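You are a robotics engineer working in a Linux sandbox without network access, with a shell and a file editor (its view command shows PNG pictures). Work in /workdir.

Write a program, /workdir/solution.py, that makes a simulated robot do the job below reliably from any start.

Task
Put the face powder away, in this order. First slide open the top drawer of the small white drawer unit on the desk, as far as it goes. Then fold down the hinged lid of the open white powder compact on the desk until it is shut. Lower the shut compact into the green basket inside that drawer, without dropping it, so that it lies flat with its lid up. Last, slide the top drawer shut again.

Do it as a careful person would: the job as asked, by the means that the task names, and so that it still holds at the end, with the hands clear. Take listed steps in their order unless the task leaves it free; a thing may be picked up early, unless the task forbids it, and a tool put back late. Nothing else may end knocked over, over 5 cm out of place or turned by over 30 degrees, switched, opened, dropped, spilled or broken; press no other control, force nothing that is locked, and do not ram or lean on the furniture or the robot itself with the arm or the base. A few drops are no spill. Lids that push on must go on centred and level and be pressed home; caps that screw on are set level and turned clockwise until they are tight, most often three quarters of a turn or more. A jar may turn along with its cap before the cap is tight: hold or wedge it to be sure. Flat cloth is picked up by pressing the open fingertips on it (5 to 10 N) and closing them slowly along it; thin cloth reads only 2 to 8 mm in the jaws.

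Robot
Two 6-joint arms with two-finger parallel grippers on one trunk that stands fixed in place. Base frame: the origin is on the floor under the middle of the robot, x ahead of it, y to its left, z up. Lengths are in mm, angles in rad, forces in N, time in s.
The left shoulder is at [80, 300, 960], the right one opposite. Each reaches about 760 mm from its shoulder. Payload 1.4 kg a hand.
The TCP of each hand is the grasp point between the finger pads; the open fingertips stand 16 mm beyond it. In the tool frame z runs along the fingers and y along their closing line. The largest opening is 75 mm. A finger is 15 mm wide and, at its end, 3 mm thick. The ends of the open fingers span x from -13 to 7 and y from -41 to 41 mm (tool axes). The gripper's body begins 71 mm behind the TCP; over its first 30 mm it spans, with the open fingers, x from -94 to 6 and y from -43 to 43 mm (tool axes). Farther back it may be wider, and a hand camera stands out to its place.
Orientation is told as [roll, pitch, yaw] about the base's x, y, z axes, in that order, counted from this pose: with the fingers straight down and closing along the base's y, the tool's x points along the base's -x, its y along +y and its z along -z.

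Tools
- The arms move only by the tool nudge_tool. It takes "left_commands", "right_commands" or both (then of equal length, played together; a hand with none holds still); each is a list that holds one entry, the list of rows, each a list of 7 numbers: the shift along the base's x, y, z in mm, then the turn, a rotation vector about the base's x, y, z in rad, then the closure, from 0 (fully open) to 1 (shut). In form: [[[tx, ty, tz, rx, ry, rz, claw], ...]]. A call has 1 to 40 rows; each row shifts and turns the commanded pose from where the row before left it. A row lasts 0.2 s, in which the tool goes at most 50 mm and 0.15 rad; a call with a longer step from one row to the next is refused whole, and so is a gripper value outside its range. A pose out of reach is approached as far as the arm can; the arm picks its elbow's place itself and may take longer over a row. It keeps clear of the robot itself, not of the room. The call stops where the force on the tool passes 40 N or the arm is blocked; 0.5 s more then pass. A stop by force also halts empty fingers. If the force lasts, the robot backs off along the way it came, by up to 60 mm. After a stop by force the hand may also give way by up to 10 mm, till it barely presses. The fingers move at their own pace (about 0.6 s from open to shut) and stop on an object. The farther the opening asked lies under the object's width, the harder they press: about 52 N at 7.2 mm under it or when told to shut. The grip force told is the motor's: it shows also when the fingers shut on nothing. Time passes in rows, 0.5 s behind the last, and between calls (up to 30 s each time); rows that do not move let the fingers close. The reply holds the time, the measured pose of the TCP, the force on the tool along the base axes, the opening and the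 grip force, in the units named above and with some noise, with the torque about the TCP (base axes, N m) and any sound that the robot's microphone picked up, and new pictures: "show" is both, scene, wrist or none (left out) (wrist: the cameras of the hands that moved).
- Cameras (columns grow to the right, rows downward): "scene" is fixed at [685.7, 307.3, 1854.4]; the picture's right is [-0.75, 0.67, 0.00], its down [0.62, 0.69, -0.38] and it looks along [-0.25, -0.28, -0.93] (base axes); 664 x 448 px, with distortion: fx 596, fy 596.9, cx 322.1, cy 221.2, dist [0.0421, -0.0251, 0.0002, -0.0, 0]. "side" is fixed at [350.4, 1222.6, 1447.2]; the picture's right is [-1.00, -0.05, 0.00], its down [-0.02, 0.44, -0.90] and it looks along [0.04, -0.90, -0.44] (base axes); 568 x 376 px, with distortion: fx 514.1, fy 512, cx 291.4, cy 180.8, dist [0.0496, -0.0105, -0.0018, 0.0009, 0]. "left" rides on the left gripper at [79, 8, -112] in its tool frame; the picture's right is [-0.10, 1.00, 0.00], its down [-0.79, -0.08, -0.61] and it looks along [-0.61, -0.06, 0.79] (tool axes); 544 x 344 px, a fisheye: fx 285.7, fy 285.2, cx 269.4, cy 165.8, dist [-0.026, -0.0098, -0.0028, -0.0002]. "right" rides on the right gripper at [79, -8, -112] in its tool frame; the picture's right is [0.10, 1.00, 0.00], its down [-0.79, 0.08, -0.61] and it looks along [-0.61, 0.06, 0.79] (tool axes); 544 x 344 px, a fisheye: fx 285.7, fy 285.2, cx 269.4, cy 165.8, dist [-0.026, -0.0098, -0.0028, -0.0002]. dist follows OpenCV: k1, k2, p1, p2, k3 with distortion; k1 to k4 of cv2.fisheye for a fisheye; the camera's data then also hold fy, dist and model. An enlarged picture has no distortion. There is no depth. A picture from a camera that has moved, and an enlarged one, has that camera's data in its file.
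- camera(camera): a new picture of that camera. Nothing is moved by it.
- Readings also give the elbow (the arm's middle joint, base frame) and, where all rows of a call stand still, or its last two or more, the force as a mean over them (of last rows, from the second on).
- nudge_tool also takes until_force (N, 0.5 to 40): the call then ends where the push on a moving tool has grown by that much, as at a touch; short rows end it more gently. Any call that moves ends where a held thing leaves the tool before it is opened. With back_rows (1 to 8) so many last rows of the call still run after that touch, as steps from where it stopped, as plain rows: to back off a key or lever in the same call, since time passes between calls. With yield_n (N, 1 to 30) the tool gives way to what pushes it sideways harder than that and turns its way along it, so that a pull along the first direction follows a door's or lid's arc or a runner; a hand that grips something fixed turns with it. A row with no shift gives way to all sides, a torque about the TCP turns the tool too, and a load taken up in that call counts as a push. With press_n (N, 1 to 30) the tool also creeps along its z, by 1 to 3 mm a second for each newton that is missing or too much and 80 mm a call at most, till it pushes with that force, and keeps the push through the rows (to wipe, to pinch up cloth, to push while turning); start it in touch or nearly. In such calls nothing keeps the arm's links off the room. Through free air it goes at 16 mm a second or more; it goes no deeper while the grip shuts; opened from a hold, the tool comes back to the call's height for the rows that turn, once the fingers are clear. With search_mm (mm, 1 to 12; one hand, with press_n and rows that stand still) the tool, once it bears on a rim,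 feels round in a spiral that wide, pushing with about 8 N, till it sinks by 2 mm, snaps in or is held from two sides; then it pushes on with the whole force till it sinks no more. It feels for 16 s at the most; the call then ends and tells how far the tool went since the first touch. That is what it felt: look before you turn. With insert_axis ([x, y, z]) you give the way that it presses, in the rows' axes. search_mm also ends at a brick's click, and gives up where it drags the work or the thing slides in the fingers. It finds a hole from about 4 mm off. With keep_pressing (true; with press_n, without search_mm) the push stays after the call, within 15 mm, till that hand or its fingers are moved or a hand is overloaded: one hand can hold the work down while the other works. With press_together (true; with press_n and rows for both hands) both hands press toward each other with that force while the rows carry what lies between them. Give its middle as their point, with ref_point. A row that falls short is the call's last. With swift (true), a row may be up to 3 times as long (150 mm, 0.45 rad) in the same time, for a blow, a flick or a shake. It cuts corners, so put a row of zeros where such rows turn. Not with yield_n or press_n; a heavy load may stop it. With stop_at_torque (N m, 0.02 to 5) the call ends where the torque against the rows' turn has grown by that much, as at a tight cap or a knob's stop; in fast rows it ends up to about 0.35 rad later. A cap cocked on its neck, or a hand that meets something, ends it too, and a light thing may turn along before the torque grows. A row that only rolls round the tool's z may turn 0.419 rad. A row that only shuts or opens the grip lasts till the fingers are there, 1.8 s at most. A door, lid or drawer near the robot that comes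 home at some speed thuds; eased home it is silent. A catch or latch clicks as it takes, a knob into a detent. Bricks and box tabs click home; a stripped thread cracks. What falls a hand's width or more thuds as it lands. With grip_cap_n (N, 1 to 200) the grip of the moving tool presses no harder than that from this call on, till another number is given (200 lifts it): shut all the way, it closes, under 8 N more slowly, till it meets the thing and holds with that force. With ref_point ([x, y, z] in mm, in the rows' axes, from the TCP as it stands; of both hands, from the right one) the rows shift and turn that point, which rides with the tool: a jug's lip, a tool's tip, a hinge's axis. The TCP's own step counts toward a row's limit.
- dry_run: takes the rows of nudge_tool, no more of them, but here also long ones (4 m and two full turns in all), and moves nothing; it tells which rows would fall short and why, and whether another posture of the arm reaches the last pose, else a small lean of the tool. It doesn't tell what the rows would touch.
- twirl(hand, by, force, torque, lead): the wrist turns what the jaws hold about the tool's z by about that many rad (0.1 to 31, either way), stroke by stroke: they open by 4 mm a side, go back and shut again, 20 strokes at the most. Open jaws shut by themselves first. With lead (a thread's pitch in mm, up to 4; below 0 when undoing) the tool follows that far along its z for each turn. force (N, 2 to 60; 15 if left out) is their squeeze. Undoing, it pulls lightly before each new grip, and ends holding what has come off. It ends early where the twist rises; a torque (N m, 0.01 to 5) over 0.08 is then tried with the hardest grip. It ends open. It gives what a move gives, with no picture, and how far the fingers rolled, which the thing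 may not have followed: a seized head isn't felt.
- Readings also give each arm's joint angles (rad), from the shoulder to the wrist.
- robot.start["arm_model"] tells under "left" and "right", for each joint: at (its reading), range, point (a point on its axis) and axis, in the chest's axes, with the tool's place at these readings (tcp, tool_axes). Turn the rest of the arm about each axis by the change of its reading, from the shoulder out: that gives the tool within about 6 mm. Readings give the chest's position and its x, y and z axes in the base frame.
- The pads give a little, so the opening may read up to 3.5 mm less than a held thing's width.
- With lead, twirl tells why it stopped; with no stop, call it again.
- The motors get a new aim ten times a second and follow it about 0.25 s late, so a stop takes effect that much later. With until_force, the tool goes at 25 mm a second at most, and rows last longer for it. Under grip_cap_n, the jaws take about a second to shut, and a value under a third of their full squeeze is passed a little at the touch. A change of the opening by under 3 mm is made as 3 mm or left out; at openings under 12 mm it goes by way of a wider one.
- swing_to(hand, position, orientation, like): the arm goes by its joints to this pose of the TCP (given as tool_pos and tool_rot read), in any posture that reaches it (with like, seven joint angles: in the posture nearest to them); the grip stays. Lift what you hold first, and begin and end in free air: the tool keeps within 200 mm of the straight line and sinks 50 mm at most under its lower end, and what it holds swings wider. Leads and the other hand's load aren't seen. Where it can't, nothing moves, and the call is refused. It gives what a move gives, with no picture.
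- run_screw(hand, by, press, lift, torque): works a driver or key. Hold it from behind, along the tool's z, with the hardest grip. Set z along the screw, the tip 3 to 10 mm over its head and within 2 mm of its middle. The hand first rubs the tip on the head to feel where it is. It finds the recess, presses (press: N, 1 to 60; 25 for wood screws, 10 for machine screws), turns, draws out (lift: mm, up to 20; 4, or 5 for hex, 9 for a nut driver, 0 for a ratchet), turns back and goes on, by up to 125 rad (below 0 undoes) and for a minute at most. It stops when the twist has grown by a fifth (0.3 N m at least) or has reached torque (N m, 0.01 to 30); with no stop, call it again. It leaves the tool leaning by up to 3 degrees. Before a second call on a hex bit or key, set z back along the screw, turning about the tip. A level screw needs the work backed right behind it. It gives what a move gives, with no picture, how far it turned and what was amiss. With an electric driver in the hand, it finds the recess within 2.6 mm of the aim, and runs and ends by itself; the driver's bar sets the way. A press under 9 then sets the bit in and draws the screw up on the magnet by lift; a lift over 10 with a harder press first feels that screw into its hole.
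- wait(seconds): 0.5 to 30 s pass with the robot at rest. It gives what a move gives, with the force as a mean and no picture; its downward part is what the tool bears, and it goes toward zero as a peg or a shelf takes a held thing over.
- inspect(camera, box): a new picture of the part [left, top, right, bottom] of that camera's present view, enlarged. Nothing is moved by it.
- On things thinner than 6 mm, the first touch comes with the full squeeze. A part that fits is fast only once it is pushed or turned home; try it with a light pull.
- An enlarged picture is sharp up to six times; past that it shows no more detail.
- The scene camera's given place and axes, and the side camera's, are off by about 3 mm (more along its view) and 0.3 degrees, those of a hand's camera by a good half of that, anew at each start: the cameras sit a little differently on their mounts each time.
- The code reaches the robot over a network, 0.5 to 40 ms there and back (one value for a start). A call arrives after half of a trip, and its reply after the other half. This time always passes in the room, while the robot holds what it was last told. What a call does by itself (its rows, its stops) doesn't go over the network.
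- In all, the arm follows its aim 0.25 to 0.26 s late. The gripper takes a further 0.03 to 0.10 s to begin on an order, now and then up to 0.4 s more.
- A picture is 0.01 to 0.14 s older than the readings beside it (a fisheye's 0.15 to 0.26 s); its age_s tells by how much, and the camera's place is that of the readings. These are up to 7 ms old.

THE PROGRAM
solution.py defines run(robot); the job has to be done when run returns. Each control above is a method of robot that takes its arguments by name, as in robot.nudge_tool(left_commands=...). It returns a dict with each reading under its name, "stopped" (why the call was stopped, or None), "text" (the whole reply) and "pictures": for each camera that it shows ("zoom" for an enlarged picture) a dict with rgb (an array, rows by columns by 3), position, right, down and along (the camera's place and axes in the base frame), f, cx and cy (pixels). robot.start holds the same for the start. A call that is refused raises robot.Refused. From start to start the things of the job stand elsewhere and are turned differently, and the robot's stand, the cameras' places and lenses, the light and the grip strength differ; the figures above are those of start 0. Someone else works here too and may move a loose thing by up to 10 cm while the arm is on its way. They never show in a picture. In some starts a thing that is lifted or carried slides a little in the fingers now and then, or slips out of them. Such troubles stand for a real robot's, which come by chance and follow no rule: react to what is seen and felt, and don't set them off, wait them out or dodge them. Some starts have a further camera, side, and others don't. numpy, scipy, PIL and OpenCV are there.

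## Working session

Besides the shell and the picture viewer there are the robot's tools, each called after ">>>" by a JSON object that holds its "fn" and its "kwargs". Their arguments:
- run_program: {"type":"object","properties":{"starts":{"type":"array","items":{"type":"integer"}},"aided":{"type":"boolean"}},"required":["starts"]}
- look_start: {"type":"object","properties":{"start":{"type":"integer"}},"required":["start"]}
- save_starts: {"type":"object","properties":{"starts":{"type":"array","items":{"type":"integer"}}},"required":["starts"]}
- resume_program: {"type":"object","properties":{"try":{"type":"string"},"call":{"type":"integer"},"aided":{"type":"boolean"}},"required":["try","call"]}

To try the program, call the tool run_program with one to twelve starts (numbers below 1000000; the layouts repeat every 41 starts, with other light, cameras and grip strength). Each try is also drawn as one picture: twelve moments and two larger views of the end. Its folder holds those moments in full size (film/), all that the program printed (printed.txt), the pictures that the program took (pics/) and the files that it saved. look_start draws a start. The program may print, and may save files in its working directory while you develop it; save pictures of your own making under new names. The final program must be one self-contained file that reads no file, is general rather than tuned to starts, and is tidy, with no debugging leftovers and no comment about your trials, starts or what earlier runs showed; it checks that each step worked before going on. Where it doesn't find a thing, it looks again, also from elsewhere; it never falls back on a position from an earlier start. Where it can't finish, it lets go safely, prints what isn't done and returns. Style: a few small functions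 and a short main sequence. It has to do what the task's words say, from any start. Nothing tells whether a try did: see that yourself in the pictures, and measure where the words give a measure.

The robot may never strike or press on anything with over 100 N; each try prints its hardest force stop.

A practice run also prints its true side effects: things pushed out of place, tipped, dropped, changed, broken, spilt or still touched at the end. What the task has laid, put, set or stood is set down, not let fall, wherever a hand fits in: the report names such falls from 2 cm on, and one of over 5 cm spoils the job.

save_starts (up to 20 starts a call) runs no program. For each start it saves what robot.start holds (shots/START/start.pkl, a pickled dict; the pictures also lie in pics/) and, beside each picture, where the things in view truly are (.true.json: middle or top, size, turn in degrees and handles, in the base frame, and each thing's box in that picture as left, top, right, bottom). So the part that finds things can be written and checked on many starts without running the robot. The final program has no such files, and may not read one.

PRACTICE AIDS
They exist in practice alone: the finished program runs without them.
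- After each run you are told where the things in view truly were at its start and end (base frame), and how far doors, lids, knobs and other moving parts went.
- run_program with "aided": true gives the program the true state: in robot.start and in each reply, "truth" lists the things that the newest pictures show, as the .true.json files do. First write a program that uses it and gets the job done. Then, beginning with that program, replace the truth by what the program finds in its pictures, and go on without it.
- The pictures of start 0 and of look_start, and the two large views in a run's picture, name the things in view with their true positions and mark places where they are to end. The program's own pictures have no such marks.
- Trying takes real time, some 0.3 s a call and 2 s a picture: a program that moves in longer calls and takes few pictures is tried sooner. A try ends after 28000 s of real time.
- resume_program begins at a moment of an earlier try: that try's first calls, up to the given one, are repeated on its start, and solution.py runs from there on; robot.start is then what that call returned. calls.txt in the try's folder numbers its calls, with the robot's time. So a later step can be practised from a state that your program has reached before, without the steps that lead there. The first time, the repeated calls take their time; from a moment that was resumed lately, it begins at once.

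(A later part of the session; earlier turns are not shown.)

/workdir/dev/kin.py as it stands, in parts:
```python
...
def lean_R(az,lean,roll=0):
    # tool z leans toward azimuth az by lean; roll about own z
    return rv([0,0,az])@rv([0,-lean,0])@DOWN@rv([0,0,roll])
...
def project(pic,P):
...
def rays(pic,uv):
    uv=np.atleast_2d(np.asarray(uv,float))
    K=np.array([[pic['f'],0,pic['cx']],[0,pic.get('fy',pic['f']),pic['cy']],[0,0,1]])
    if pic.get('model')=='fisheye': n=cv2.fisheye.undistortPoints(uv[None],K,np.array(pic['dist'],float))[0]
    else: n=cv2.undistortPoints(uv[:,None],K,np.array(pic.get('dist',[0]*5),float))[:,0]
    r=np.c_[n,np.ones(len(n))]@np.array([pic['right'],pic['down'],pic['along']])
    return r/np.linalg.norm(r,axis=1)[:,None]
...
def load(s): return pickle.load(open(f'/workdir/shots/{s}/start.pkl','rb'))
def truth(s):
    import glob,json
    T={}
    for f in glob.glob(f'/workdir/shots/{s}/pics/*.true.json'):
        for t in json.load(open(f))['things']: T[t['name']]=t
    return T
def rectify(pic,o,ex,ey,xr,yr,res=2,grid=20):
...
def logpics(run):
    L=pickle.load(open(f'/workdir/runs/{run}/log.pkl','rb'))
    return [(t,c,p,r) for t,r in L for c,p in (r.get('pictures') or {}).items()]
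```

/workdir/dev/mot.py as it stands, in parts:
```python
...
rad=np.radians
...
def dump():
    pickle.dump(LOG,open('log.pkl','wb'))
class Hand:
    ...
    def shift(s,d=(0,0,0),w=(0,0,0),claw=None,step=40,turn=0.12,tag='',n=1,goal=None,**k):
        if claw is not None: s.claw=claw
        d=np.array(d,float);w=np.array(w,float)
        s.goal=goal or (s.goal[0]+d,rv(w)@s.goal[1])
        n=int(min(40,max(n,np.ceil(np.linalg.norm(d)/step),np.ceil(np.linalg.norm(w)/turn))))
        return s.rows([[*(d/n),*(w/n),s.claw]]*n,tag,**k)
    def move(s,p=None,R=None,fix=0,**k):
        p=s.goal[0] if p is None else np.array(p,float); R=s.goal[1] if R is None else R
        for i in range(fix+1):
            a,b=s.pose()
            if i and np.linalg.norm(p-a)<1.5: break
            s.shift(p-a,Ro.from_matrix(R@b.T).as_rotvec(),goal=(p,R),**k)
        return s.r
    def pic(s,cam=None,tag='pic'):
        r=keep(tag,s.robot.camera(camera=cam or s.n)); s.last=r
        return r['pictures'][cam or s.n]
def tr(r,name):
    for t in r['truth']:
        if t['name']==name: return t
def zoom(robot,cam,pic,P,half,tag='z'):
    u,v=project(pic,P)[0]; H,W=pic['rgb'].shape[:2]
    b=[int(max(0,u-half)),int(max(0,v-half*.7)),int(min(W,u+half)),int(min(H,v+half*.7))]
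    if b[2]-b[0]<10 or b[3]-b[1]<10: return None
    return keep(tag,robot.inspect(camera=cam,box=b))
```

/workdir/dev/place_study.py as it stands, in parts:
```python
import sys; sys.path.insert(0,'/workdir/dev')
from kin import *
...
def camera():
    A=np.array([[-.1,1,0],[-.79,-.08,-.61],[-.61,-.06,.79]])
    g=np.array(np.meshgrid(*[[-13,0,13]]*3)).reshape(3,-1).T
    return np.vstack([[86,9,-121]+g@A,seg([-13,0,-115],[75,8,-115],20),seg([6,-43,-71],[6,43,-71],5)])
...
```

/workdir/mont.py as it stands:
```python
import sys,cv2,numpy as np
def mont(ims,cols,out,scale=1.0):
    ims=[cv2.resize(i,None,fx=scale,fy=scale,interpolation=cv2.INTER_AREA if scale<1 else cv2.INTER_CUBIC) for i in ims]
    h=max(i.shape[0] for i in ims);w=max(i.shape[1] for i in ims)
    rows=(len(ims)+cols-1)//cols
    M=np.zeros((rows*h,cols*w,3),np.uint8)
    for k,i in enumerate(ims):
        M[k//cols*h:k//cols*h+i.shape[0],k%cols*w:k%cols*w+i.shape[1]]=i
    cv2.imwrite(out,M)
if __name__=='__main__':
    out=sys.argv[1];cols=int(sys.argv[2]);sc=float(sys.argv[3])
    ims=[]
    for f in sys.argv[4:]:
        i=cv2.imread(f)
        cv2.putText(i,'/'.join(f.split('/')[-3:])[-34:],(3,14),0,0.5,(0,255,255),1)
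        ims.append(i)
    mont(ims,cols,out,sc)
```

```bash
cd /workdir; head -22 runs/008_start0/printed.txt | cut -c1-200; cat > dev/show.py <<'E'
import sys,glob,cv2; sys.path.insert(0,'/workdir')
from mont import mont
run,pat,cols,w=sys.argv[1],sys.argv[2].split(','),int(sys.argv[3]),int(sys.argv[4])
fs=sorted(f for p in pat for f in glob.glob(f'/workdir/runs/{run}*/pics/*{p}*.png') if '/000_' not in f)
if len(sys.argv)>5: fs=eval('fs['+sys.argv[5]+']')
ims=[]
for f in fs:
    i=cv2.imread(f); k=min(w/i.shape[1],w*.7/i.shape[0]); i=cv2.resize(i,None,fx=k,fy=k,interpolation=cv2.INTER_AREA); cv2.putText(i,f.split('/')[-3][:3]+'/'+f.split('/')[-1][:-4],(3,14),0,0.5,(0,255,255),1); ims.append(i)
mont(ims,cols,'/tmp/m.png')
E
python3 dev/show.py 008 zoom,left 4 440
```

```text
up      t=37.4 p=[ 400.9  162.2 1048. ] err=[ -2.   -0.8 -11.3] rerr=[-0.4  0.2  0. ] F=[ 0.6 -0.9 -2.6] gap=44.7 g=0.1 
r2      t=39.9 p=[ 449.6 -149.9 1092.7] err=[-0.4  0.1 12.7] rerr=[ 0.8 -0.5 -0.4] F=[-5.  -0.8 -4.4] gap=44.7 g=0.1 
r2      t=42.2 p=[ 349.8 -296.3  982. ] err=[-0.2  3.7  2. ] rerr=[-0.1 -0.3  0.2] F=[-1.6  0.9  0. ] gap=44.7 g=0.1 
    ([366.0, 386.0, 724.0], -66.0, 0) 100.0
over    t=44.8 p=[389.3 399.7 852.1] err=[-1.3  1.3  4. ] rerr=[-0.1 -0.5  0.7] F=[-1.2  0.4  3.4] gap=48.9 g=0.0 
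over    t=45.5 p=[387.9 397.  845.2] err=[-2.7 -1.4 -2.9] rerr=[-0.2  0.8 -0.2] F=[-2.  -0.3  0.4] gap=48.9 g=0.0 
down    t=47.0 p=[407.5 401.9 782.5] err=[5.2 0.3 3.3] rerr=[ 0.4 -0.6 -0.7] F=[-1.4 -0.2  2.8] gap=48.9 g=0.0 
down    t=47.7 p=[402.8 401.4 779.6] err=[ 0.5 -0.2  0.4] rerr=[ 0.1 -0.3  0. ] F=[ 0.1 -0.9  2.1] gap=48.9 g=0.1 
grip    t=51.8 p=[400.5 401.1 778.5] err=[-1.8 -0.5 -0.7] rerr=[0.2 0.5 0.1] F=[0.8 0.2 2.5] gap=3.1 g=21.7  left_mean force: [-0.37, -0.25, 1.91] right_mean force: [-1.73, 0.76, -0.25]
    ([394.0, 352.0, 724.0], -67.0, 1) 79.8
[[-1.  -0.   0. ]
 [-0.   1.  -0.1]
 [-0.  -0.1 -1. ]]
turn    t=54.4 p=[408.4 383.8 785. ] err=[-1.6 -0.7 -2.8] rerr=[ 0.6 -0.2 -0.3] F=[-7.3 -2.2  0.9] gap=3.1 g=22.1 
    ([450.0, 346.0, 737.0], -1.0, 13) 79.8
fold    t=55.5 p=[411.8 371.8 779. ] err=[1.8 0.8 1.8] rerr=[-1.2 -0.1  0.4] F=[0.9 0.5 0.2] gap=3.1 g=22.3 
    ([453.0, 348.0, 725.0], 0.0, 1) 79.9
fold    t=56.6 p=[409.9 357.  773.5] err=[-0.1 -1.   0.4] rerr=[ 0.  -0.5 -0.1] F=[-1.3  0.4  3.4] gap=3.1 g=22.7 
    ([453.0, 347.0, 725.0], -1.0, 1) 64.3
fold    t=57.7 p=[408.6 347.7 765.3] err=[-1.4  1.1 -0.5] rerr=[-0.2  0.1 -0. ] F=[-0.8 -0.2  1.1] gap=3.1 g=23.1 
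    ([453.0, 349.0, 725.0], -1.0, 1) 48.9
fold    t=58.7 p=[409.7 340.6 758.4] err=[-0.3  0.4 -1. ] rerr=[-0.1 -0.2  0.6] F=[-5.2  4.2  2.9] gap=3.1 g=22.7 
```

View /tmp/m.png

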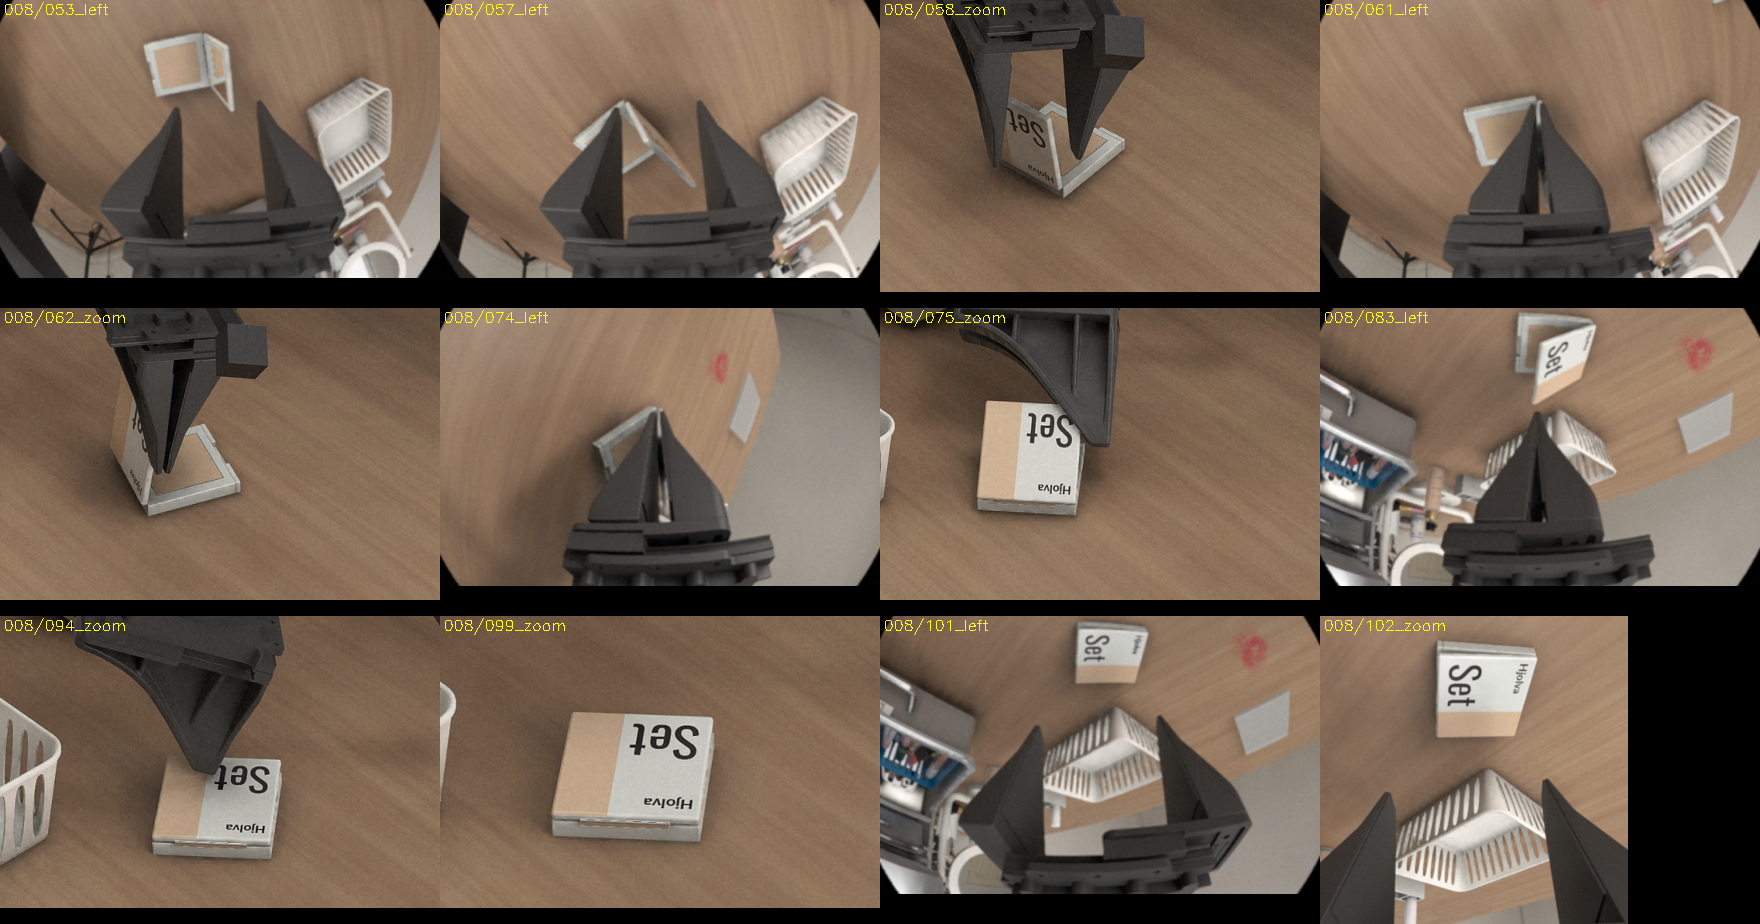

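```bash
cd /workdir; cat > /tmp/a.py <<'E'
import sys; sys.path.insert(0,'/workdir/dev')
from kin import *
L=pickle.load(open('runs/008_start0/log.pkl','rb'))
for t,r in L[:14]:
    T={x['name']:x for x in r.get('truth',[])}
    c=T.get('setting powder compact');l=T.get('setting powder compact lid')
    print(t,r.get('clock'),r.get('left_tool_pos'),r.get('left_tool_rot'),c and (c['centre'],c['yaw'],c['tilt']),l and l['now'])
for t,r in L:
    if t in('more','press','out'): print(t,[l for l in r['text'].split('\n') if not l.startswith(('right_','chest','left_tool','left_finger','left_gr'))])
E
python3 /tmp/a.py
```

```text
up 37.4 [300.2, 452.3, 997.5] [-0.004, 0.007, -0.002] ([366.0, 386.0, 724.0], -66.0, 0) 100.0
r2 39.9 [300.3, 452.2, 997.5] [-0.004, 0.007, -0.002] ([366.0, 386.0, 724.0], -66.0, 0) 100.0
r2 42.2 [300.2, 452.3, 997.5] [-0.004, 0.007, -0.002] ([366.0, 386.0, 724.0], -66.0, 0) 100.0
over 44.8 [389.3, 399.7, 852.1] [0.18, -0.032, -1.15] ([366.0, 386.0, 724.0], -66.0, 0) 100.0
over 45.5 [387.9, 397.0, 845.2] [0.159, -0.023, -1.164] ([366.0, 386.0, 724.0], -66.0, 0) 100.0
pic None None None ([366.0, 386.0, 724.0], -66.0, 0) 100.0
down 47.0 [407.5, 401.9, 782.5] [0.185, -0.024, -1.173] ([372.0, 377.0, 724.0], -60.0, 0) 100.0
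down 47.7 [402.8, 401.4, 779.6] [0.178, -0.026, -1.161] ([395.0, 339.0, 724.0], -37.0, 0) 100.0
pic None None None ([395.0, 339.0, 724.0], -37.0, 0) 100.0
z None None None ([395.0, 339.0, 724.0], -37.0, 0) 100.0
grip 51.8 [400.5, 401.1, 778.5] [0.167, -0.019, -1.159] ([394.0, 352.0, 724.0], -67.0, 1) 79.8
pic None None None ([394.0, 352.0, 724.0], -67.0, 1) 79.8
z None None None ([394.0, 352.0, 724.0], -67.0, 1) 79.8
turn 54.4 [408.4, 383.8, 785.0] [-0.077, -0.021, -0.004] ([450.0, 346.0, 737.0], -1.0, 13) 79.8
out ['clock: 61.4', 'left_force: [-6.0, 9.3, 0.7]', 'left_torque: [0.01, -0.1, -0.07]', 'left_joint angles: [0.264, 0.962, 0.0, 1.51, 1.04, 2.41, 0.463]', 'left_elbow: [287.9, 238.2, 1110.9]', "left joints allow a turn about the tool's z of: [2.618, -1.571]", 'the left forearm leant on something, up to 13 N']
press ['clock: 65.3', 'left_force: [0.1, 0.4, 2.5]', 'left_torque: [0.04, 0.04, 0.01]', 'left_joint angles: [-0.087, 0.497, 0.0, 1.922, 0.351, 1.604, 0.082]', 'left_elbow: [205.9, 313.1, 1192.0]', "left joints allow a turn about the tool's z of: [2.094, -1.92]"]
press ['clock: 66.5', 'left_force: [0.0, -0.7, 2.0]', 'left_torque: [0.03, 0.09, -0.01]', 'left_joint angles: [-0.086, 0.539, 0.0, 1.943, 0.288, 1.604, 0.082]', 'left_elbow: [215.2, 313.0, 1187.2]', "left joints allow a turn about the tool's z of: [2.094, -1.92]"]
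press ['clock: 67.6', 'left_force: [0.0, 0.9, 1.7]', 'left_torque: [0.04, 0.08, 0.07]', 'left_joint angles: [-0.086, 0.579, 0.0, 1.957, 0.23, 1.602, 0.082]', 'left_elbow: [224.1, 314.1, 1181.0]', "left joints allow a turn about the tool's z of: [2.094, -1.92]"]
press ['clock: 70.6', 'left_force: [-0.1, 0.1, 2.4]', 'left_torque: [0.01, 0.12, 0.0]', 'left_joint angles: [-0.086, 0.641, 0.0, 1.963, 0.147, 1.604, 0.082]', 'left_elbow: [237.0, 315.1, 1172.1]', "left joints allow a turn about the tool's z of: [2.094, -1.92]", "stopped in row 12 (left hand): the force on the tool changed by as much as was asked; the commanded pose now lies on the row's line, as far along as the tool got"]
more ['clock: 72.1', 'left_force: [-7.3, -0.9, 11.7]', 'left_torque: [0.04, 0.06, 0.04]', 'left_joint angles: [-0.087, 0.653, 0.0, 1.963, 0.103, 1.602, 0.082]', 'left_elbow: [239.9, 316.1, 1169.9]', "left joints allow a turn about the tool's z of: [2.094, -1.92]"]
```

```bash
cd /workdir; tail -2 runs/008_start0/calls.txt; cat > solution.py <<'E'
import sys; sys.path.insert(0,'/workdir/dev')
from mot import *
Z=np.array([0,0,1.])
def unit(v): return v/np.linalg.norm(v)
def st(robot,cam='side'):
    r=robot.camera(camera=cam)
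    c=tr(r,'setting powder compact');l=tr(r,'setting powder compact lid')
    print('   ',c and (c['centre'],c['yaw'],c['tilt']),l and l['now'])
    return r
def state(r):
    c=np.array(tr(r,'setting powder compact')['centre']); piv=np.array(tr(r,'setting powder compact lid')['pivot'])
    return c,piv,unit((c-piv)*[1,1,0])
def run(robot):
  try:
    L=Hand(robot,'left')
    r=st(robot); side=r['pictures']['side']
    c,piv,f=state(r)
    L.move(piv+f*48+[0,0,50],lean_R(rad(8),rad(11)),claw=1,fix=1,tag='over',grip_cap_n=200)
    L.shift([0,0,-45],until_force=8,step=3,tag='press');st(robot)
    for i in range(6):
        L.shift([0,0,-10],step=5,tag='more');r=st(robot)
        if tr(r,'setting powder compact lid')['now']<1: break
    zoom(robot,'side',side,c+[0,0,30],50)
    L.shift([0,0,120],tag='up');r=st(robot)
    c,piv,f=state(r)
    zoom(robot,'side',side,c+[0,0,10],40)
    # grasp
    G=lean_R(rad(0),rad(35))
    p=c*[1,1,0]+[-10,0,720+19]
    L.move(p+[-15,0,60],G,claw=0,fix=1,tag='pre');L.pic()
    L.move(p+[0,0,20],G,fix=1,tag='pre');L.pic();st(robot)
    L.shift([0,0,-40],until_force=7,step=3,tag='touch');L.pic()
    zoom(robot,'side',side,c+[0,0,30],60)
    L.shift([0,0,4],claw=1,n=3,grip_cap_n=25,tag='grip');L.pic();st(robot)
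    L.shift([0,0,60],step=15,tag='lift');L.pic();st(robot)
    zoom(robot,'side',side,c+[0,0,80],60)
  finally:
    dump()
E
```

```text
87 74.4 s camera
88 74.4 s inspect
```

>>> {"fn": "resume_program", "kwargs": {"try": "runs/008_start0", "call": 86, "aided": true}}

```text
start 0: the program ran to its end; ended at 92 s after 32 calls; force stops 0; side effects: desk powder is still touched; desk powder/lid is still touched; picture: runs/009_start0/film.png
truly, at the start (base frame, mm): face drawer middle [815.0, -249.0, 939.0], slid to 0.0 (shut 0.0, open 320.0); setting powder compact lid middle [400.0, 401.0, 758.0], turned to 100.0 degrees (shut 0.0, open 125.0); setting powder compact middle [366.0, 386.0, 724.0], turned -66.0 degrees; green basket middle [757.0, -213.0, 948.0], turned -45.0 degrees; champagne-cased red lipstick middle [571.0, -140.0, 772.0], turned -144.0 degrees; champagne-cased red lipstick cap middle [594.0, -169.0, 771.0], turned -144.0 degrees; rose lip tint middle [523.0, 97.0, 751.0], turned -140.0 degrees; lilac-cased currant lipstick middle [570.0, -142.0, 752.0], turned -136.0 degrees; lilac-cased currant lipstick cap middle [596.0, -168.0, 752.0], turned -136.0 degrees; clear lip gloss middle [579.0, 131.0, 752.0], turned -138.0 degrees; pale pink lip gloss middle [546.0, 94.0, 759.0], turned -141.0 degrees; mini lip gloss middle [518.0, 87.0, 738.0], turned -136.0 degrees; clear-capped coral lipstick sleeve middle [567.0, -114.0, 759.0], turned to 810.0 degrees (shut 0.0, open 810.0); clear-capped coral lipstick middle [580.0, -125.0, 761.0], turned 49.0 degrees; yellow lip oil middle [564.0, 98.0, 755.0], turned -145.0 degrees; white basket middle [629.0, 361.0, 748.0], turned -132.0 degrees
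truly, at the end (base frame, mm): face drawer middle [612.0, -47.0, 939.0], slid to 286.7 (shut 0.0, open 320.0); setting powder compact lid middle [463.0, 350.0, 785.0], turned to 0.0 degrees (shut 0.0, open 125.0); setting powder compact middle [463.0, 350.0, 779.0], turned 0.0 degrees; green basket middle [556.0, -12.0, 948.0], turned -45.0 degrees; white basket middle [629.0, 361.0, 748.0], turned -132.0 degrees; clear lip gloss middle [579.0, 131.0, 752.0], turned -138.0 degrees; peach shimmer lip gloss middle [594.0, 129.0, 764.0], turned -138.0 degrees; white lip serum middle [560.0, 108.0, 739.0], turned -137.0 degrees; yellow lip oil middle [564.0, 98.0, 755.0], turned -145.0 degrees; blush lip gloss middle [579.0, 114.0, 739.0], turned -137.0 degrees; pale pink lip gloss middle [546.0, 94.0, 759.0], turned -141.0 degrees; orange liquid lipstick cap middle [586.0, 92.0, 762.0], turned 28.0 degrees; gloss basket middle [565.0, 89.0, 756.0], turned -138.0 degrees; bronze-cased brown lipstick middle [448.0, 63.0, 739.0], turned 136.0 degrees; lip balm tube middle [527.0, 68.0, 762.0], turned -142.0 degrees; nude liquid lipstick middle [452.0, 45.0, 755.0], turned 162.0 degrees
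truly, parts that move: face drawer slides from 0 (shut) to 320 (open) mm: 0 at the start, 0 to 320 on the way, 286.7 at the end; setting powder compact lid turns from 0 (shut) to 125 (open) degrees: 100 at the start, -0 to 100 on the way, 0 at the end; clear-capped coral lipstick sleeve turns from 0 (shut) to 810 (open) degrees: 810 at the start, 810 to 810 on the way, 810 at the end; blush compact lid turns from 0 (shut) to 125 (open) degrees: -0 at the start, -0 to -0 on the way, -0 at the end; contour palette lid turns from 0 (shut) to 125 (open) degrees: -0 at the start, -0 to -0 on the way, -0 at the end
    ([466.0, 351.0, 724.0], -1.0, 0) 4.4
over    t=75.3 p=[469.1 336.1 789.9] err=[ 3.7  3.1 11.9] rerr=[ 0.5 -1.4  0.4] F=[-7.6 -1.   0.6] gap=0.0 g=37.7 
over    t=76.0 p=[465.8 333.1 778.8] err=[0.4 0.1 0.8] rerr=[-0.2 -0.   0. ] F=[-3.4 -0.7  0.8] gap=0.0 g=37.8 
press   t=79.2 p=[468.2 332.6 752.9] err=[ 2.8 -0.4 19.9] rerr=[-0.2 -0.1 -0. ] F=[ 0.3  0.8 -0.5] gap=0.0 g=37.8 stopped in row 13 (left hand): the force on the tool changed by as much as was asked; the commanded pose now lies on the row's line, as far along as the tool got
    ([466.0, 351.0, 724.0], -1.0, 0) 4.4
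more    t=80.1 p=[470.1 333.4 752.2] err=[ 4.7  0.4 29.2] rerr=[-0.1 -0.6 -0. ] F=[-0.2 -0.1  3.7] gap=0.0 g=37.5 
    ([467.0, 351.0, 724.0], -1.0, 0) 4.2
more    t=81.1 p=[470.  333.1 750.5] err=[ 4.6  0.1 37.5] rerr=[-0.1 -0.6 -0. ] F=[-2.5  0.1 10.3] gap=0.0 g=37.6 
    ([467.0, 351.0, 724.0], -1.0, 0) 3.4
more    t=82.0 p=[470.2 332.7 747.2] err=[ 4.8 -0.3 44.2] rerr=[-0.1 -0.5 -0. ] F=[-2.1 -0.2 12.1] gap=0.0 g=37.3  heard: click
    ([467.0, 351.0, 724.0], -1.0, 0) -0.0
up      t=83.2 p=[468.2 334.1 837.3] err=[ 2.8  1.1 14.3] rerr=[-0.2  0.1 -0. ] F=[ 3.9  0.9 -2. ] gap=0.0 g=37.9 
    ([467.0, 351.0, 724.0], -1.0, 0) -0.0
pre     t=84.5 p=[441.2 348.6 800. ] err=[-0.8 -2.4  1. ] rerr=[-0.   0.8  0.2] F=[ 4.5 -0.1 -1.3] gap=74.9 g=0.2 
pre     t=85.2 p=[442.7 351.3 799.7] err=[0.7 0.3 0.7] rerr=[ 0.2 -0.3 -0.1] F=[ 3.1 -0.4 -1. ] gap=74.9 g=0.0 
pre     t=86.1 p=[453.5 351.6 761.3] err=[-3.5  0.6  2.3] rerr=[ 0.1 -0.4 -0.1] F=[-4.1 -1.6  2.6] gap=74.9 g=0.0 
pre     t=86.8 p=[460.8 351.4 759.6] err=[3.8 0.4 0.6] rerr=[-0.1 -0.6 -0.1] F=[-4.2 -0.8  2.1] gap=74.9 g=0.1 
    ([467.0, 351.0, 724.0], -1.0, 0) -0.0
touch   t=89.6 p=[460.1 351.4 737.7] err=[ 3.1  0.4 18.7] rerr=[-0.2 -0.1  0. ] F=[-0.8  0.7  0.7] gap=74.9 g=0.0 stopped in row 11 (left hand): the force on the tool changed by as much as was asked; the commanded pose now lies on the row's line, as far along as the tool got
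grip    t=90.7 p=[459.8 351.  737.8] err=[ 2.8  0.  14.8] rerr=[-0.2 -0.1 -0. ] F=[0.2 1.4 0.5] gap=59.5 g=24.2 
    ([467.0, 351.0, 724.0], 0.0, 0) 0.0
lift    t=92.0 p=[456.4 350.9 793.6] err=[-0.6 -0.1 10.6] rerr=[-0.4  0.7 -0. ] F=[ 0.7  0.  -2.7] gap=59.3 g=25.4 
    ([463.0, 350.0, 779.0], 0.0, 1) 0.0
```

```bash
cd /workdir; python3 dev/show.py 009 zoom,left 3 520
```

```text
(no output)
```

View /tmp/m.png

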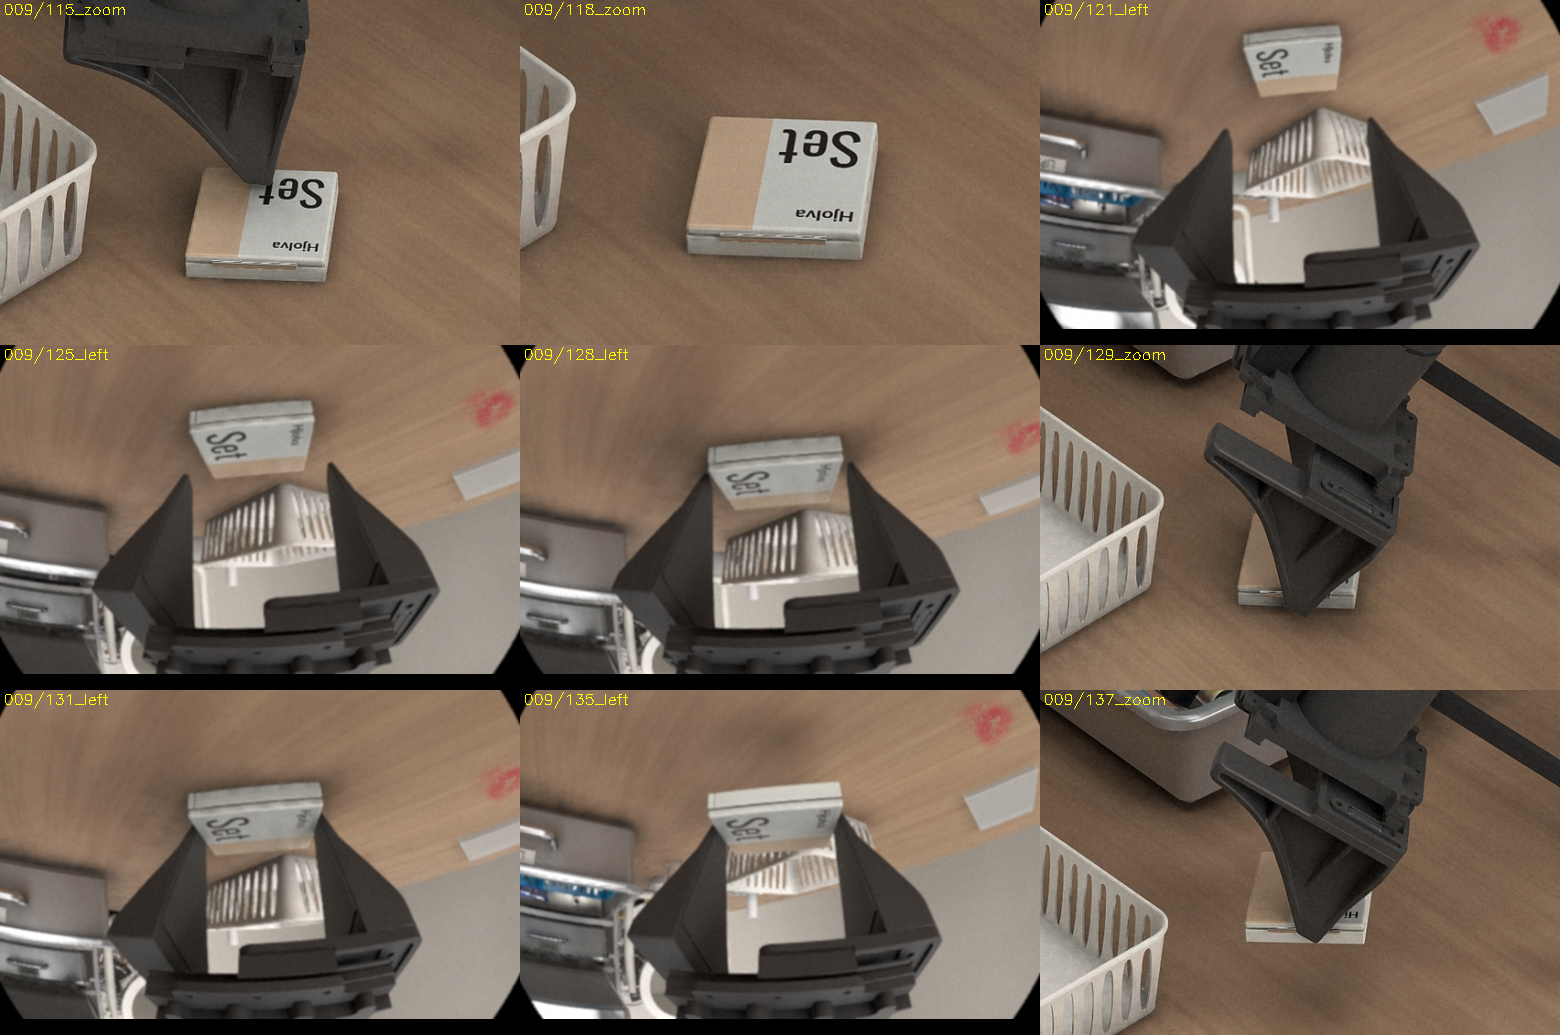

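```bash
cd /workdir; cat > /tmp/a.py <<'E'
import sys; sys.path.insert(0,'/workdir/dev'); sys.path.insert(0,'/workdir')
from kin import *
from mont import mont
d=load(0)['pictures']['side']; e=load(5)['pictures']['scene']
def tri(a,ua,b,ub):
    A=np.zeros((3,3));B=np.zeros(3)
    for p,u in((a,ua),(b,ub)):
        r=rays(p,u)[0];M=np.eye(3)-np.outer(r,r);A+=M;B+=M@p['position']
    return np.linalg.solve(A,B)
print(tri(d,(409,277),e,(1467-1328,759-448)), tri(d,(545,279),e,(1456-1328,868-448)))
P=logpics('009_start0'); z=[p for t,c,p,r in P if c=='zoom']
a=rectify(z[1],[467,351,731.5],[-1,0,0],[0,-1,0],(-40,40),(-45,45),6,10)
Q=logpics('004_start0'); z=[p for t,c,p,r in Q if c=='zoom'][1]
yaw=np.radians(-66); ex=np.array([np.cos(yaw),np.sin(yaw),0]); ey=np.cross([0,0,1],ex)
b=rectify(z,[366,386,728],ex,ey,(-40,40),(-45,45),6,10)
p=load(1)['pictures']['left']; yaw=np.radians(-106); ex=np.array([np.cos(yaw),np.sin(yaw),0]); ey=np.cross([0,0,1],ex)
c=cv2.resize(load(1)['pictures']['scene']['rgb'][320:410,165:245,::-1],None,fx=6,fy=6,interpolation=cv2.INTER_CUBIC)
mont([a,b,c],3,'/tmp/m.png')
E
python3 /tmp/a.py
```

```text
[169.49047228 431.98184022 861.04381058] [-71.97409413 432.90383844 866.46907506]
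```

View /tmp/m.png

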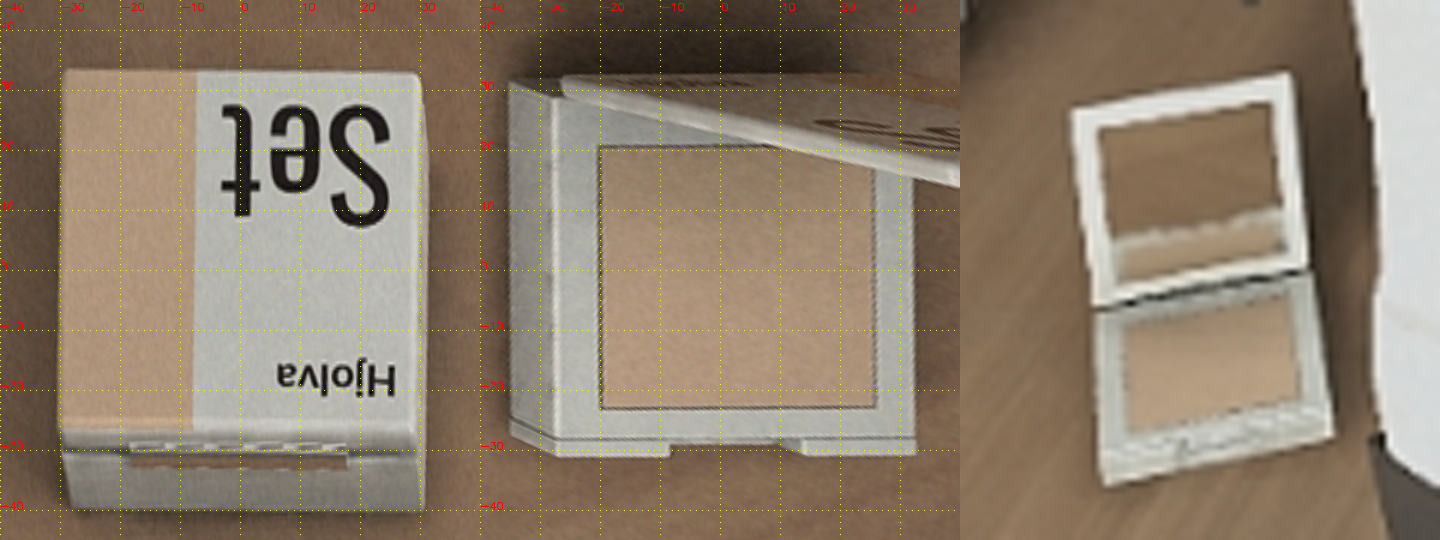

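```bash
cd /workdir; cat > dev/vis.py <<'E'
import cv2
import numpy as np
from scipy.optimize import least_squares
from scipy.spatial.transform import Rotation

X, Y, Z = np.eye(3)
rad = np.radians
DESK = 720.0

def unit(v):
    return v / (np.linalg.norm(v, axis=-1, keepdims=True) + 1e-9)

def turn(vector):
    return cv2.Rodrigues(np.asarray(vector, float))[0]

def pixels(picture, rays):
    x, y, z = np.array([picture[k] for k in ("right", "down", "along")]) @ rays.T
    off = np.hypot(x, y) + 1e-9
    k = picture.get("dist", np.zeros(5))
    if picture.get("model") == "fisheye":
        angle = np.arctan2(off, z)
        scale = angle * np.polyval([*k[::-1], 1], angle ** 2) / off
    else:
        z = np.maximum(z, 0.2)
        scale = np.polyval([k[1], k[0], 1], np.minimum(off / z, 1) ** 2) / z
    return np.c_[picture["cx"] + picture["f"] * x * scale,
                 picture["cy"] + picture.get("fy", picture["f"]) * y * scale]

def patch(picture, centre, radius, size):
    sight = centre - picture["position"]
    side = unit(np.cross(picture["down"], sight))
    steps = np.linspace(-radius, radius, size)
    rays = unit(sight + steps[None, :, None] * side + steps[:, None, None] * unit(np.cross(sight, side)))
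    pitch = 2 * radius / size / np.linalg.norm(sight)
    smooth = cv2.GaussianBlur(picture["rgb"].astype(np.float32), (0, 0), max(0.4 * pitch * picture["f"], 0.3))
    where = pixels(picture, rays.reshape(-1, 3)).reshape(size, size, 2).astype(np.float32)
    return cv2.remap(smooth, where, None, cv2.INTER_LINEAR), rays, pitch

def box(low, high):
    corners = np.array([[x, y, z] for x in (low[0], high[0]) for y in (low[1], high[1]) for z in (low[2], high[2])], float)
    return corners[[[1, 3, 7, 5], [0, 4, 6, 2], [4, 5, 7, 6], [0, 2, 3, 1], [2, 6, 7, 3], [0, 1, 5, 4]]]

def paint(parts, rays, soft):
    image = np.zeros(len(rays), np.float32)
    for quads, shade in parts:
        normals = unit(np.cross(quads, np.roll(quads, -1, 1))).astype(np.float32)
        inside = np.clip(0.5 + normals @ rays.T / np.float32(soft), 0, 1)
        across = np.maximum(inside[:, :2] + inside[:, 2:] - 1, 0)
        image += np.minimum((across[:, 0] * across[:, 1]).sum(0), 1) * (shade - image)
    return image

def compact_model(lid):
    def swung(quads):
        return quads @ turn(-lid * Y).T + [-30, 0, 8]
    return [(box((-30, -30, 0), (30, 30, 8)), 1), (box((-22, -23, 8), (22, 23, 8))[:1], 0.25),
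            (swung(box((0, -30, 0), (60, 30, 4))), 1), (swung(box((8, -23, 0), (53, 23, 0))[1:2]), 0.35),
            (swung(box((0, 8, 4), (60, 30, 4))[:1]), 0.25)]

def whiteness(rgb):
    tone = np.log((rgb[..., 2] + 5) / (rgb[..., 0] + 5))
    bright = rgb.max(2)
    known = bright > 0.62 * np.percentile(bright, 70)
    known = cv2.erode(known.astype(np.uint8), np.ones((3, 3))) > 0
    return tone, known

class Match:
    def __init__(s, picture, pivot, model, feature, centre, radius, size, blur, foot):
        rgb, rays, pitch = patch(picture, centre, radius, size)
        seen, known = feature(rgb)
        w = known.astype(np.float32)
        seen = cv2.GaussianBlur(seen * w, (0, 0), blur) / (cv2.GaussianBlur(w, (0, 0), blur) + 1e-6)
        s.rays = rays[known].astype(np.float32); s.seen = unit(seen[known] - seen[known].mean())
        s.soft = 3.2 * np.hypot(blur * pitch, 0.5*pitch)
        s.soft = np.hypot(s.soft, 2.5 / picture["f"])
        s.eye = picture["position"]; s.pivot = pivot; s.model = model; s.foot = foot
        s.rgb, s.known, s.allrays = rgb, known, rays
    def drawn(s, p):
        x, y, yaw, shape, rise, *tilt = p
        level = turn([*tilt, 0]); R = level.T @ turn(yaw * Z)
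        t = level.T @ ([x, y, s.foot + rise] - s.pivot) + s.pivot - s.eye
        d = paint([(q @ R.T + t, v) for q, v in s.model(shape)], s.rays, s.soft)
        return unit(d - d.mean())
    def score(s, p):
        return float(s.drawn(p) @ s.seen)
    def refine(s, p, spread, weight=25, nfev=25):
        p = np.array(p, float); scale = np.array([3, 3, .05, .1, 3, .05, .05]); prior = p * [1, 1, 1, 1, 0, 0, 0]
        f = lambda d: np.r_[weight * (s.drawn(p + (d-10) * scale) - s.seen), (p + (d-10) * scale - prior) / spread]
        r = least_squares(f, np.full(7, 10.), diff_step=0.005, max_nfev=nfev, ftol=1e-3, xtol=1e-4)
        return p + (r.x-10) * scale
    def show(s, p):
        a = s.rgb[..., ::-1].astype(np.uint8)
        out = [a]
        for v in (s.seen, s.drawn(p)):
            im = np.zeros(a.shape, np.uint8); im[:] = (90, 0, 0)
            im[s.known] = np.clip(90 + v * np.sqrt(len(v)) * 50, 0, 255)[:, None]; out.append(im)
        return np.hstack(out)
E
cat > /tmp/a.py <<'E'
import sys,time; sys.path.insert(0,'/workdir/dev'); sys.path.insert(0,'/workdir')
from kin import load,truth,project
from vis import *
from mont import mont
np.set_printoptions(precision=1,suppress=True)
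ims=[]
for s in range(30):
    d=load(s);T=truth(s);pic=d['pictures']['left'];tcp=np.array(d['left_tool_pos'])
    c=np.array(T['setting powder compact']['centre']);yaw=rad(T['setting powder compact']['yaw']-90)
    if project(pic,c)[0,1]<20: continue
    t=time.time()
    m=Match(pic,tcp,compact_model,whiteness,c+[0,0,15],90,48,1.5,DESK)
    seeds=[[c[0]+dx,c[1]+dy,yaw,rad(100),0,0,0] for dx in range(-24,25,12) for dy in range(-24,25,12)]
    p=max(seeds,key=m.score)
    sp=np.array([100,100,1,.3,10,.07,.07])
    p=m.refine(p,sp)
    m=Match(pic,tcp,compact_model,whiteness,np.array([p[0],p[1],745]),65,90,.7,DESK)
    p=m.refine(p,sp,weight=60)
    print(s,'dxy',p[:2]-c[:2],'dyaw %.1f lid %.1f rise %.1f'%(np.degrees(p[2]-yaw),np.degrees(p[3]),p[4]),'tilt',np.degrees(p[5:]),'score %.3f t %.2f'%(m.score(p),time.time()-t))
    ims.append(m.show(p))
mont(ims,5,'/tmp/m.png',1.2)
E
python3 /tmp/a.py
```

```text
0 dxy [-1.7  3.1] dyaw 0.5 lid 99.0 rise 7.2 tilt [2.9 0.1] score 0.930 t 0.09
1 dxy [-4.   3.9] dyaw 5.2 lid 101.4 rise -0.1 tilt [1.2 1. ] score 0.967 t 0.10
2 dxy [-32.7  15.9] dyaw 8.5 lid 109.1 rise -33.8 tilt [ 7. 14.] score 0.940 t 0.20
3 dxy [3.3 1.6] dyaw -1.8 lid 101.3 rise 0.8 tilt [ 0.6 -0. ] score 0.965 t 0.16
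4 dxy [ 7.5 14.8] dyaw -2.6 lid 95.6 rise -1.9 tilt [ 3.2 -3.7] score 0.899 t 0.16
6 dxy [-2.2  6.1] dyaw -3.2 lid 100.0 rise 5.6 tilt [ 4.3 -1.8] score 0.951 t 0.12
7 dxy [0.2 5. ] dyaw -0.5 lid 100.5 rise -0.0 tilt [3.2 2.4] score 0.955 t 0.11
8 dxy [-12.2   7. ] dyaw 2.1 lid 102.8 rise -14.1 tilt [4.1 1.7] score 0.944 t 0.11
9 dxy [-6.6  5.6] dyaw 0.5 lid 100.1 rise -0.1 tilt [1.8 2.2] score 0.955 t 0.10
10 dxy [-11.3   9. ] dyaw -2.4 lid 100.5 rise -2.8 tilt [ 3.9 -0.8] score 0.916 t 0.12
11 dxy [ 16.5 125.5] dyaw -27.9 lid 77.8 rise -4.6 tilt [17.7 27.9] score 0.000 t 0.23
12 dxy [-7.6  2.5] dyaw -0.9 lid 102.4 rise 1.9 tilt [0.6 2.3] score 0.947 t 0.10
14 dxy [3.1 6.1] dyaw 4.3 lid 100.8 rise -5.5 tilt [ 1.6 -0.3] score 0.986 t 0.09
15 dxy [-16.   11.9] dyaw -1.7 lid 90.5 rise -16.0 tilt [3.4 1.4] score 0.904 t 0.12
16 dxy [-11.7   6.4] dyaw -1.5 lid 93.2 rise -14.1 tilt [2.2 4.2] score 0.951 t 0.16
18 dxy [-27.   20.4] dyaw -0.4 lid 108.4 rise -10.8 tilt [3.7 4.5] score 0.939 t 0.10
19 dxy [-1.4 12.4] dyaw 0.4 lid 102.3 rise 1.3 tilt [4.7 1.6] score 0.957 t 0.09
20 dxy [-10.7  -2.6] dyaw 0.6 lid 94.5 rise -9.9 tilt [0.2 8.6] score 0.935 t 0.19
21 dxy [-18.   20.3] dyaw -2.7 lid 89.6 rise -23.1 tilt [8.5 6.3] score 0.715 t 0.13
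23 dxy [-18.4   7.2] dyaw -3.0 lid 102.0 rise -11.6 tilt [3.  2.4] score 0.837 t 0.12
25 dxy [-2.6  9.1] dyaw -0.9 lid 102.9 rise -5.8 tilt [3.2 0.6] score 0.933 t 0.10
26 dxy [-2.3 -5.4] dyaw -6.0 lid 98.3 rise -8.9 tilt [0.2 2.1] score 0.954 t 0.16
27 dxy [-17.5  12.2] dyaw 0.6 lid 97.3 rise -9.6 tilt [3.2 7.6] score 0.949 t 0.10
29 dxy [-0.5 14.6] dyaw -0.4 lid 95.7 rise -1.3 tilt [ 5.9 -0.3] score 0.929 t 0.14
```

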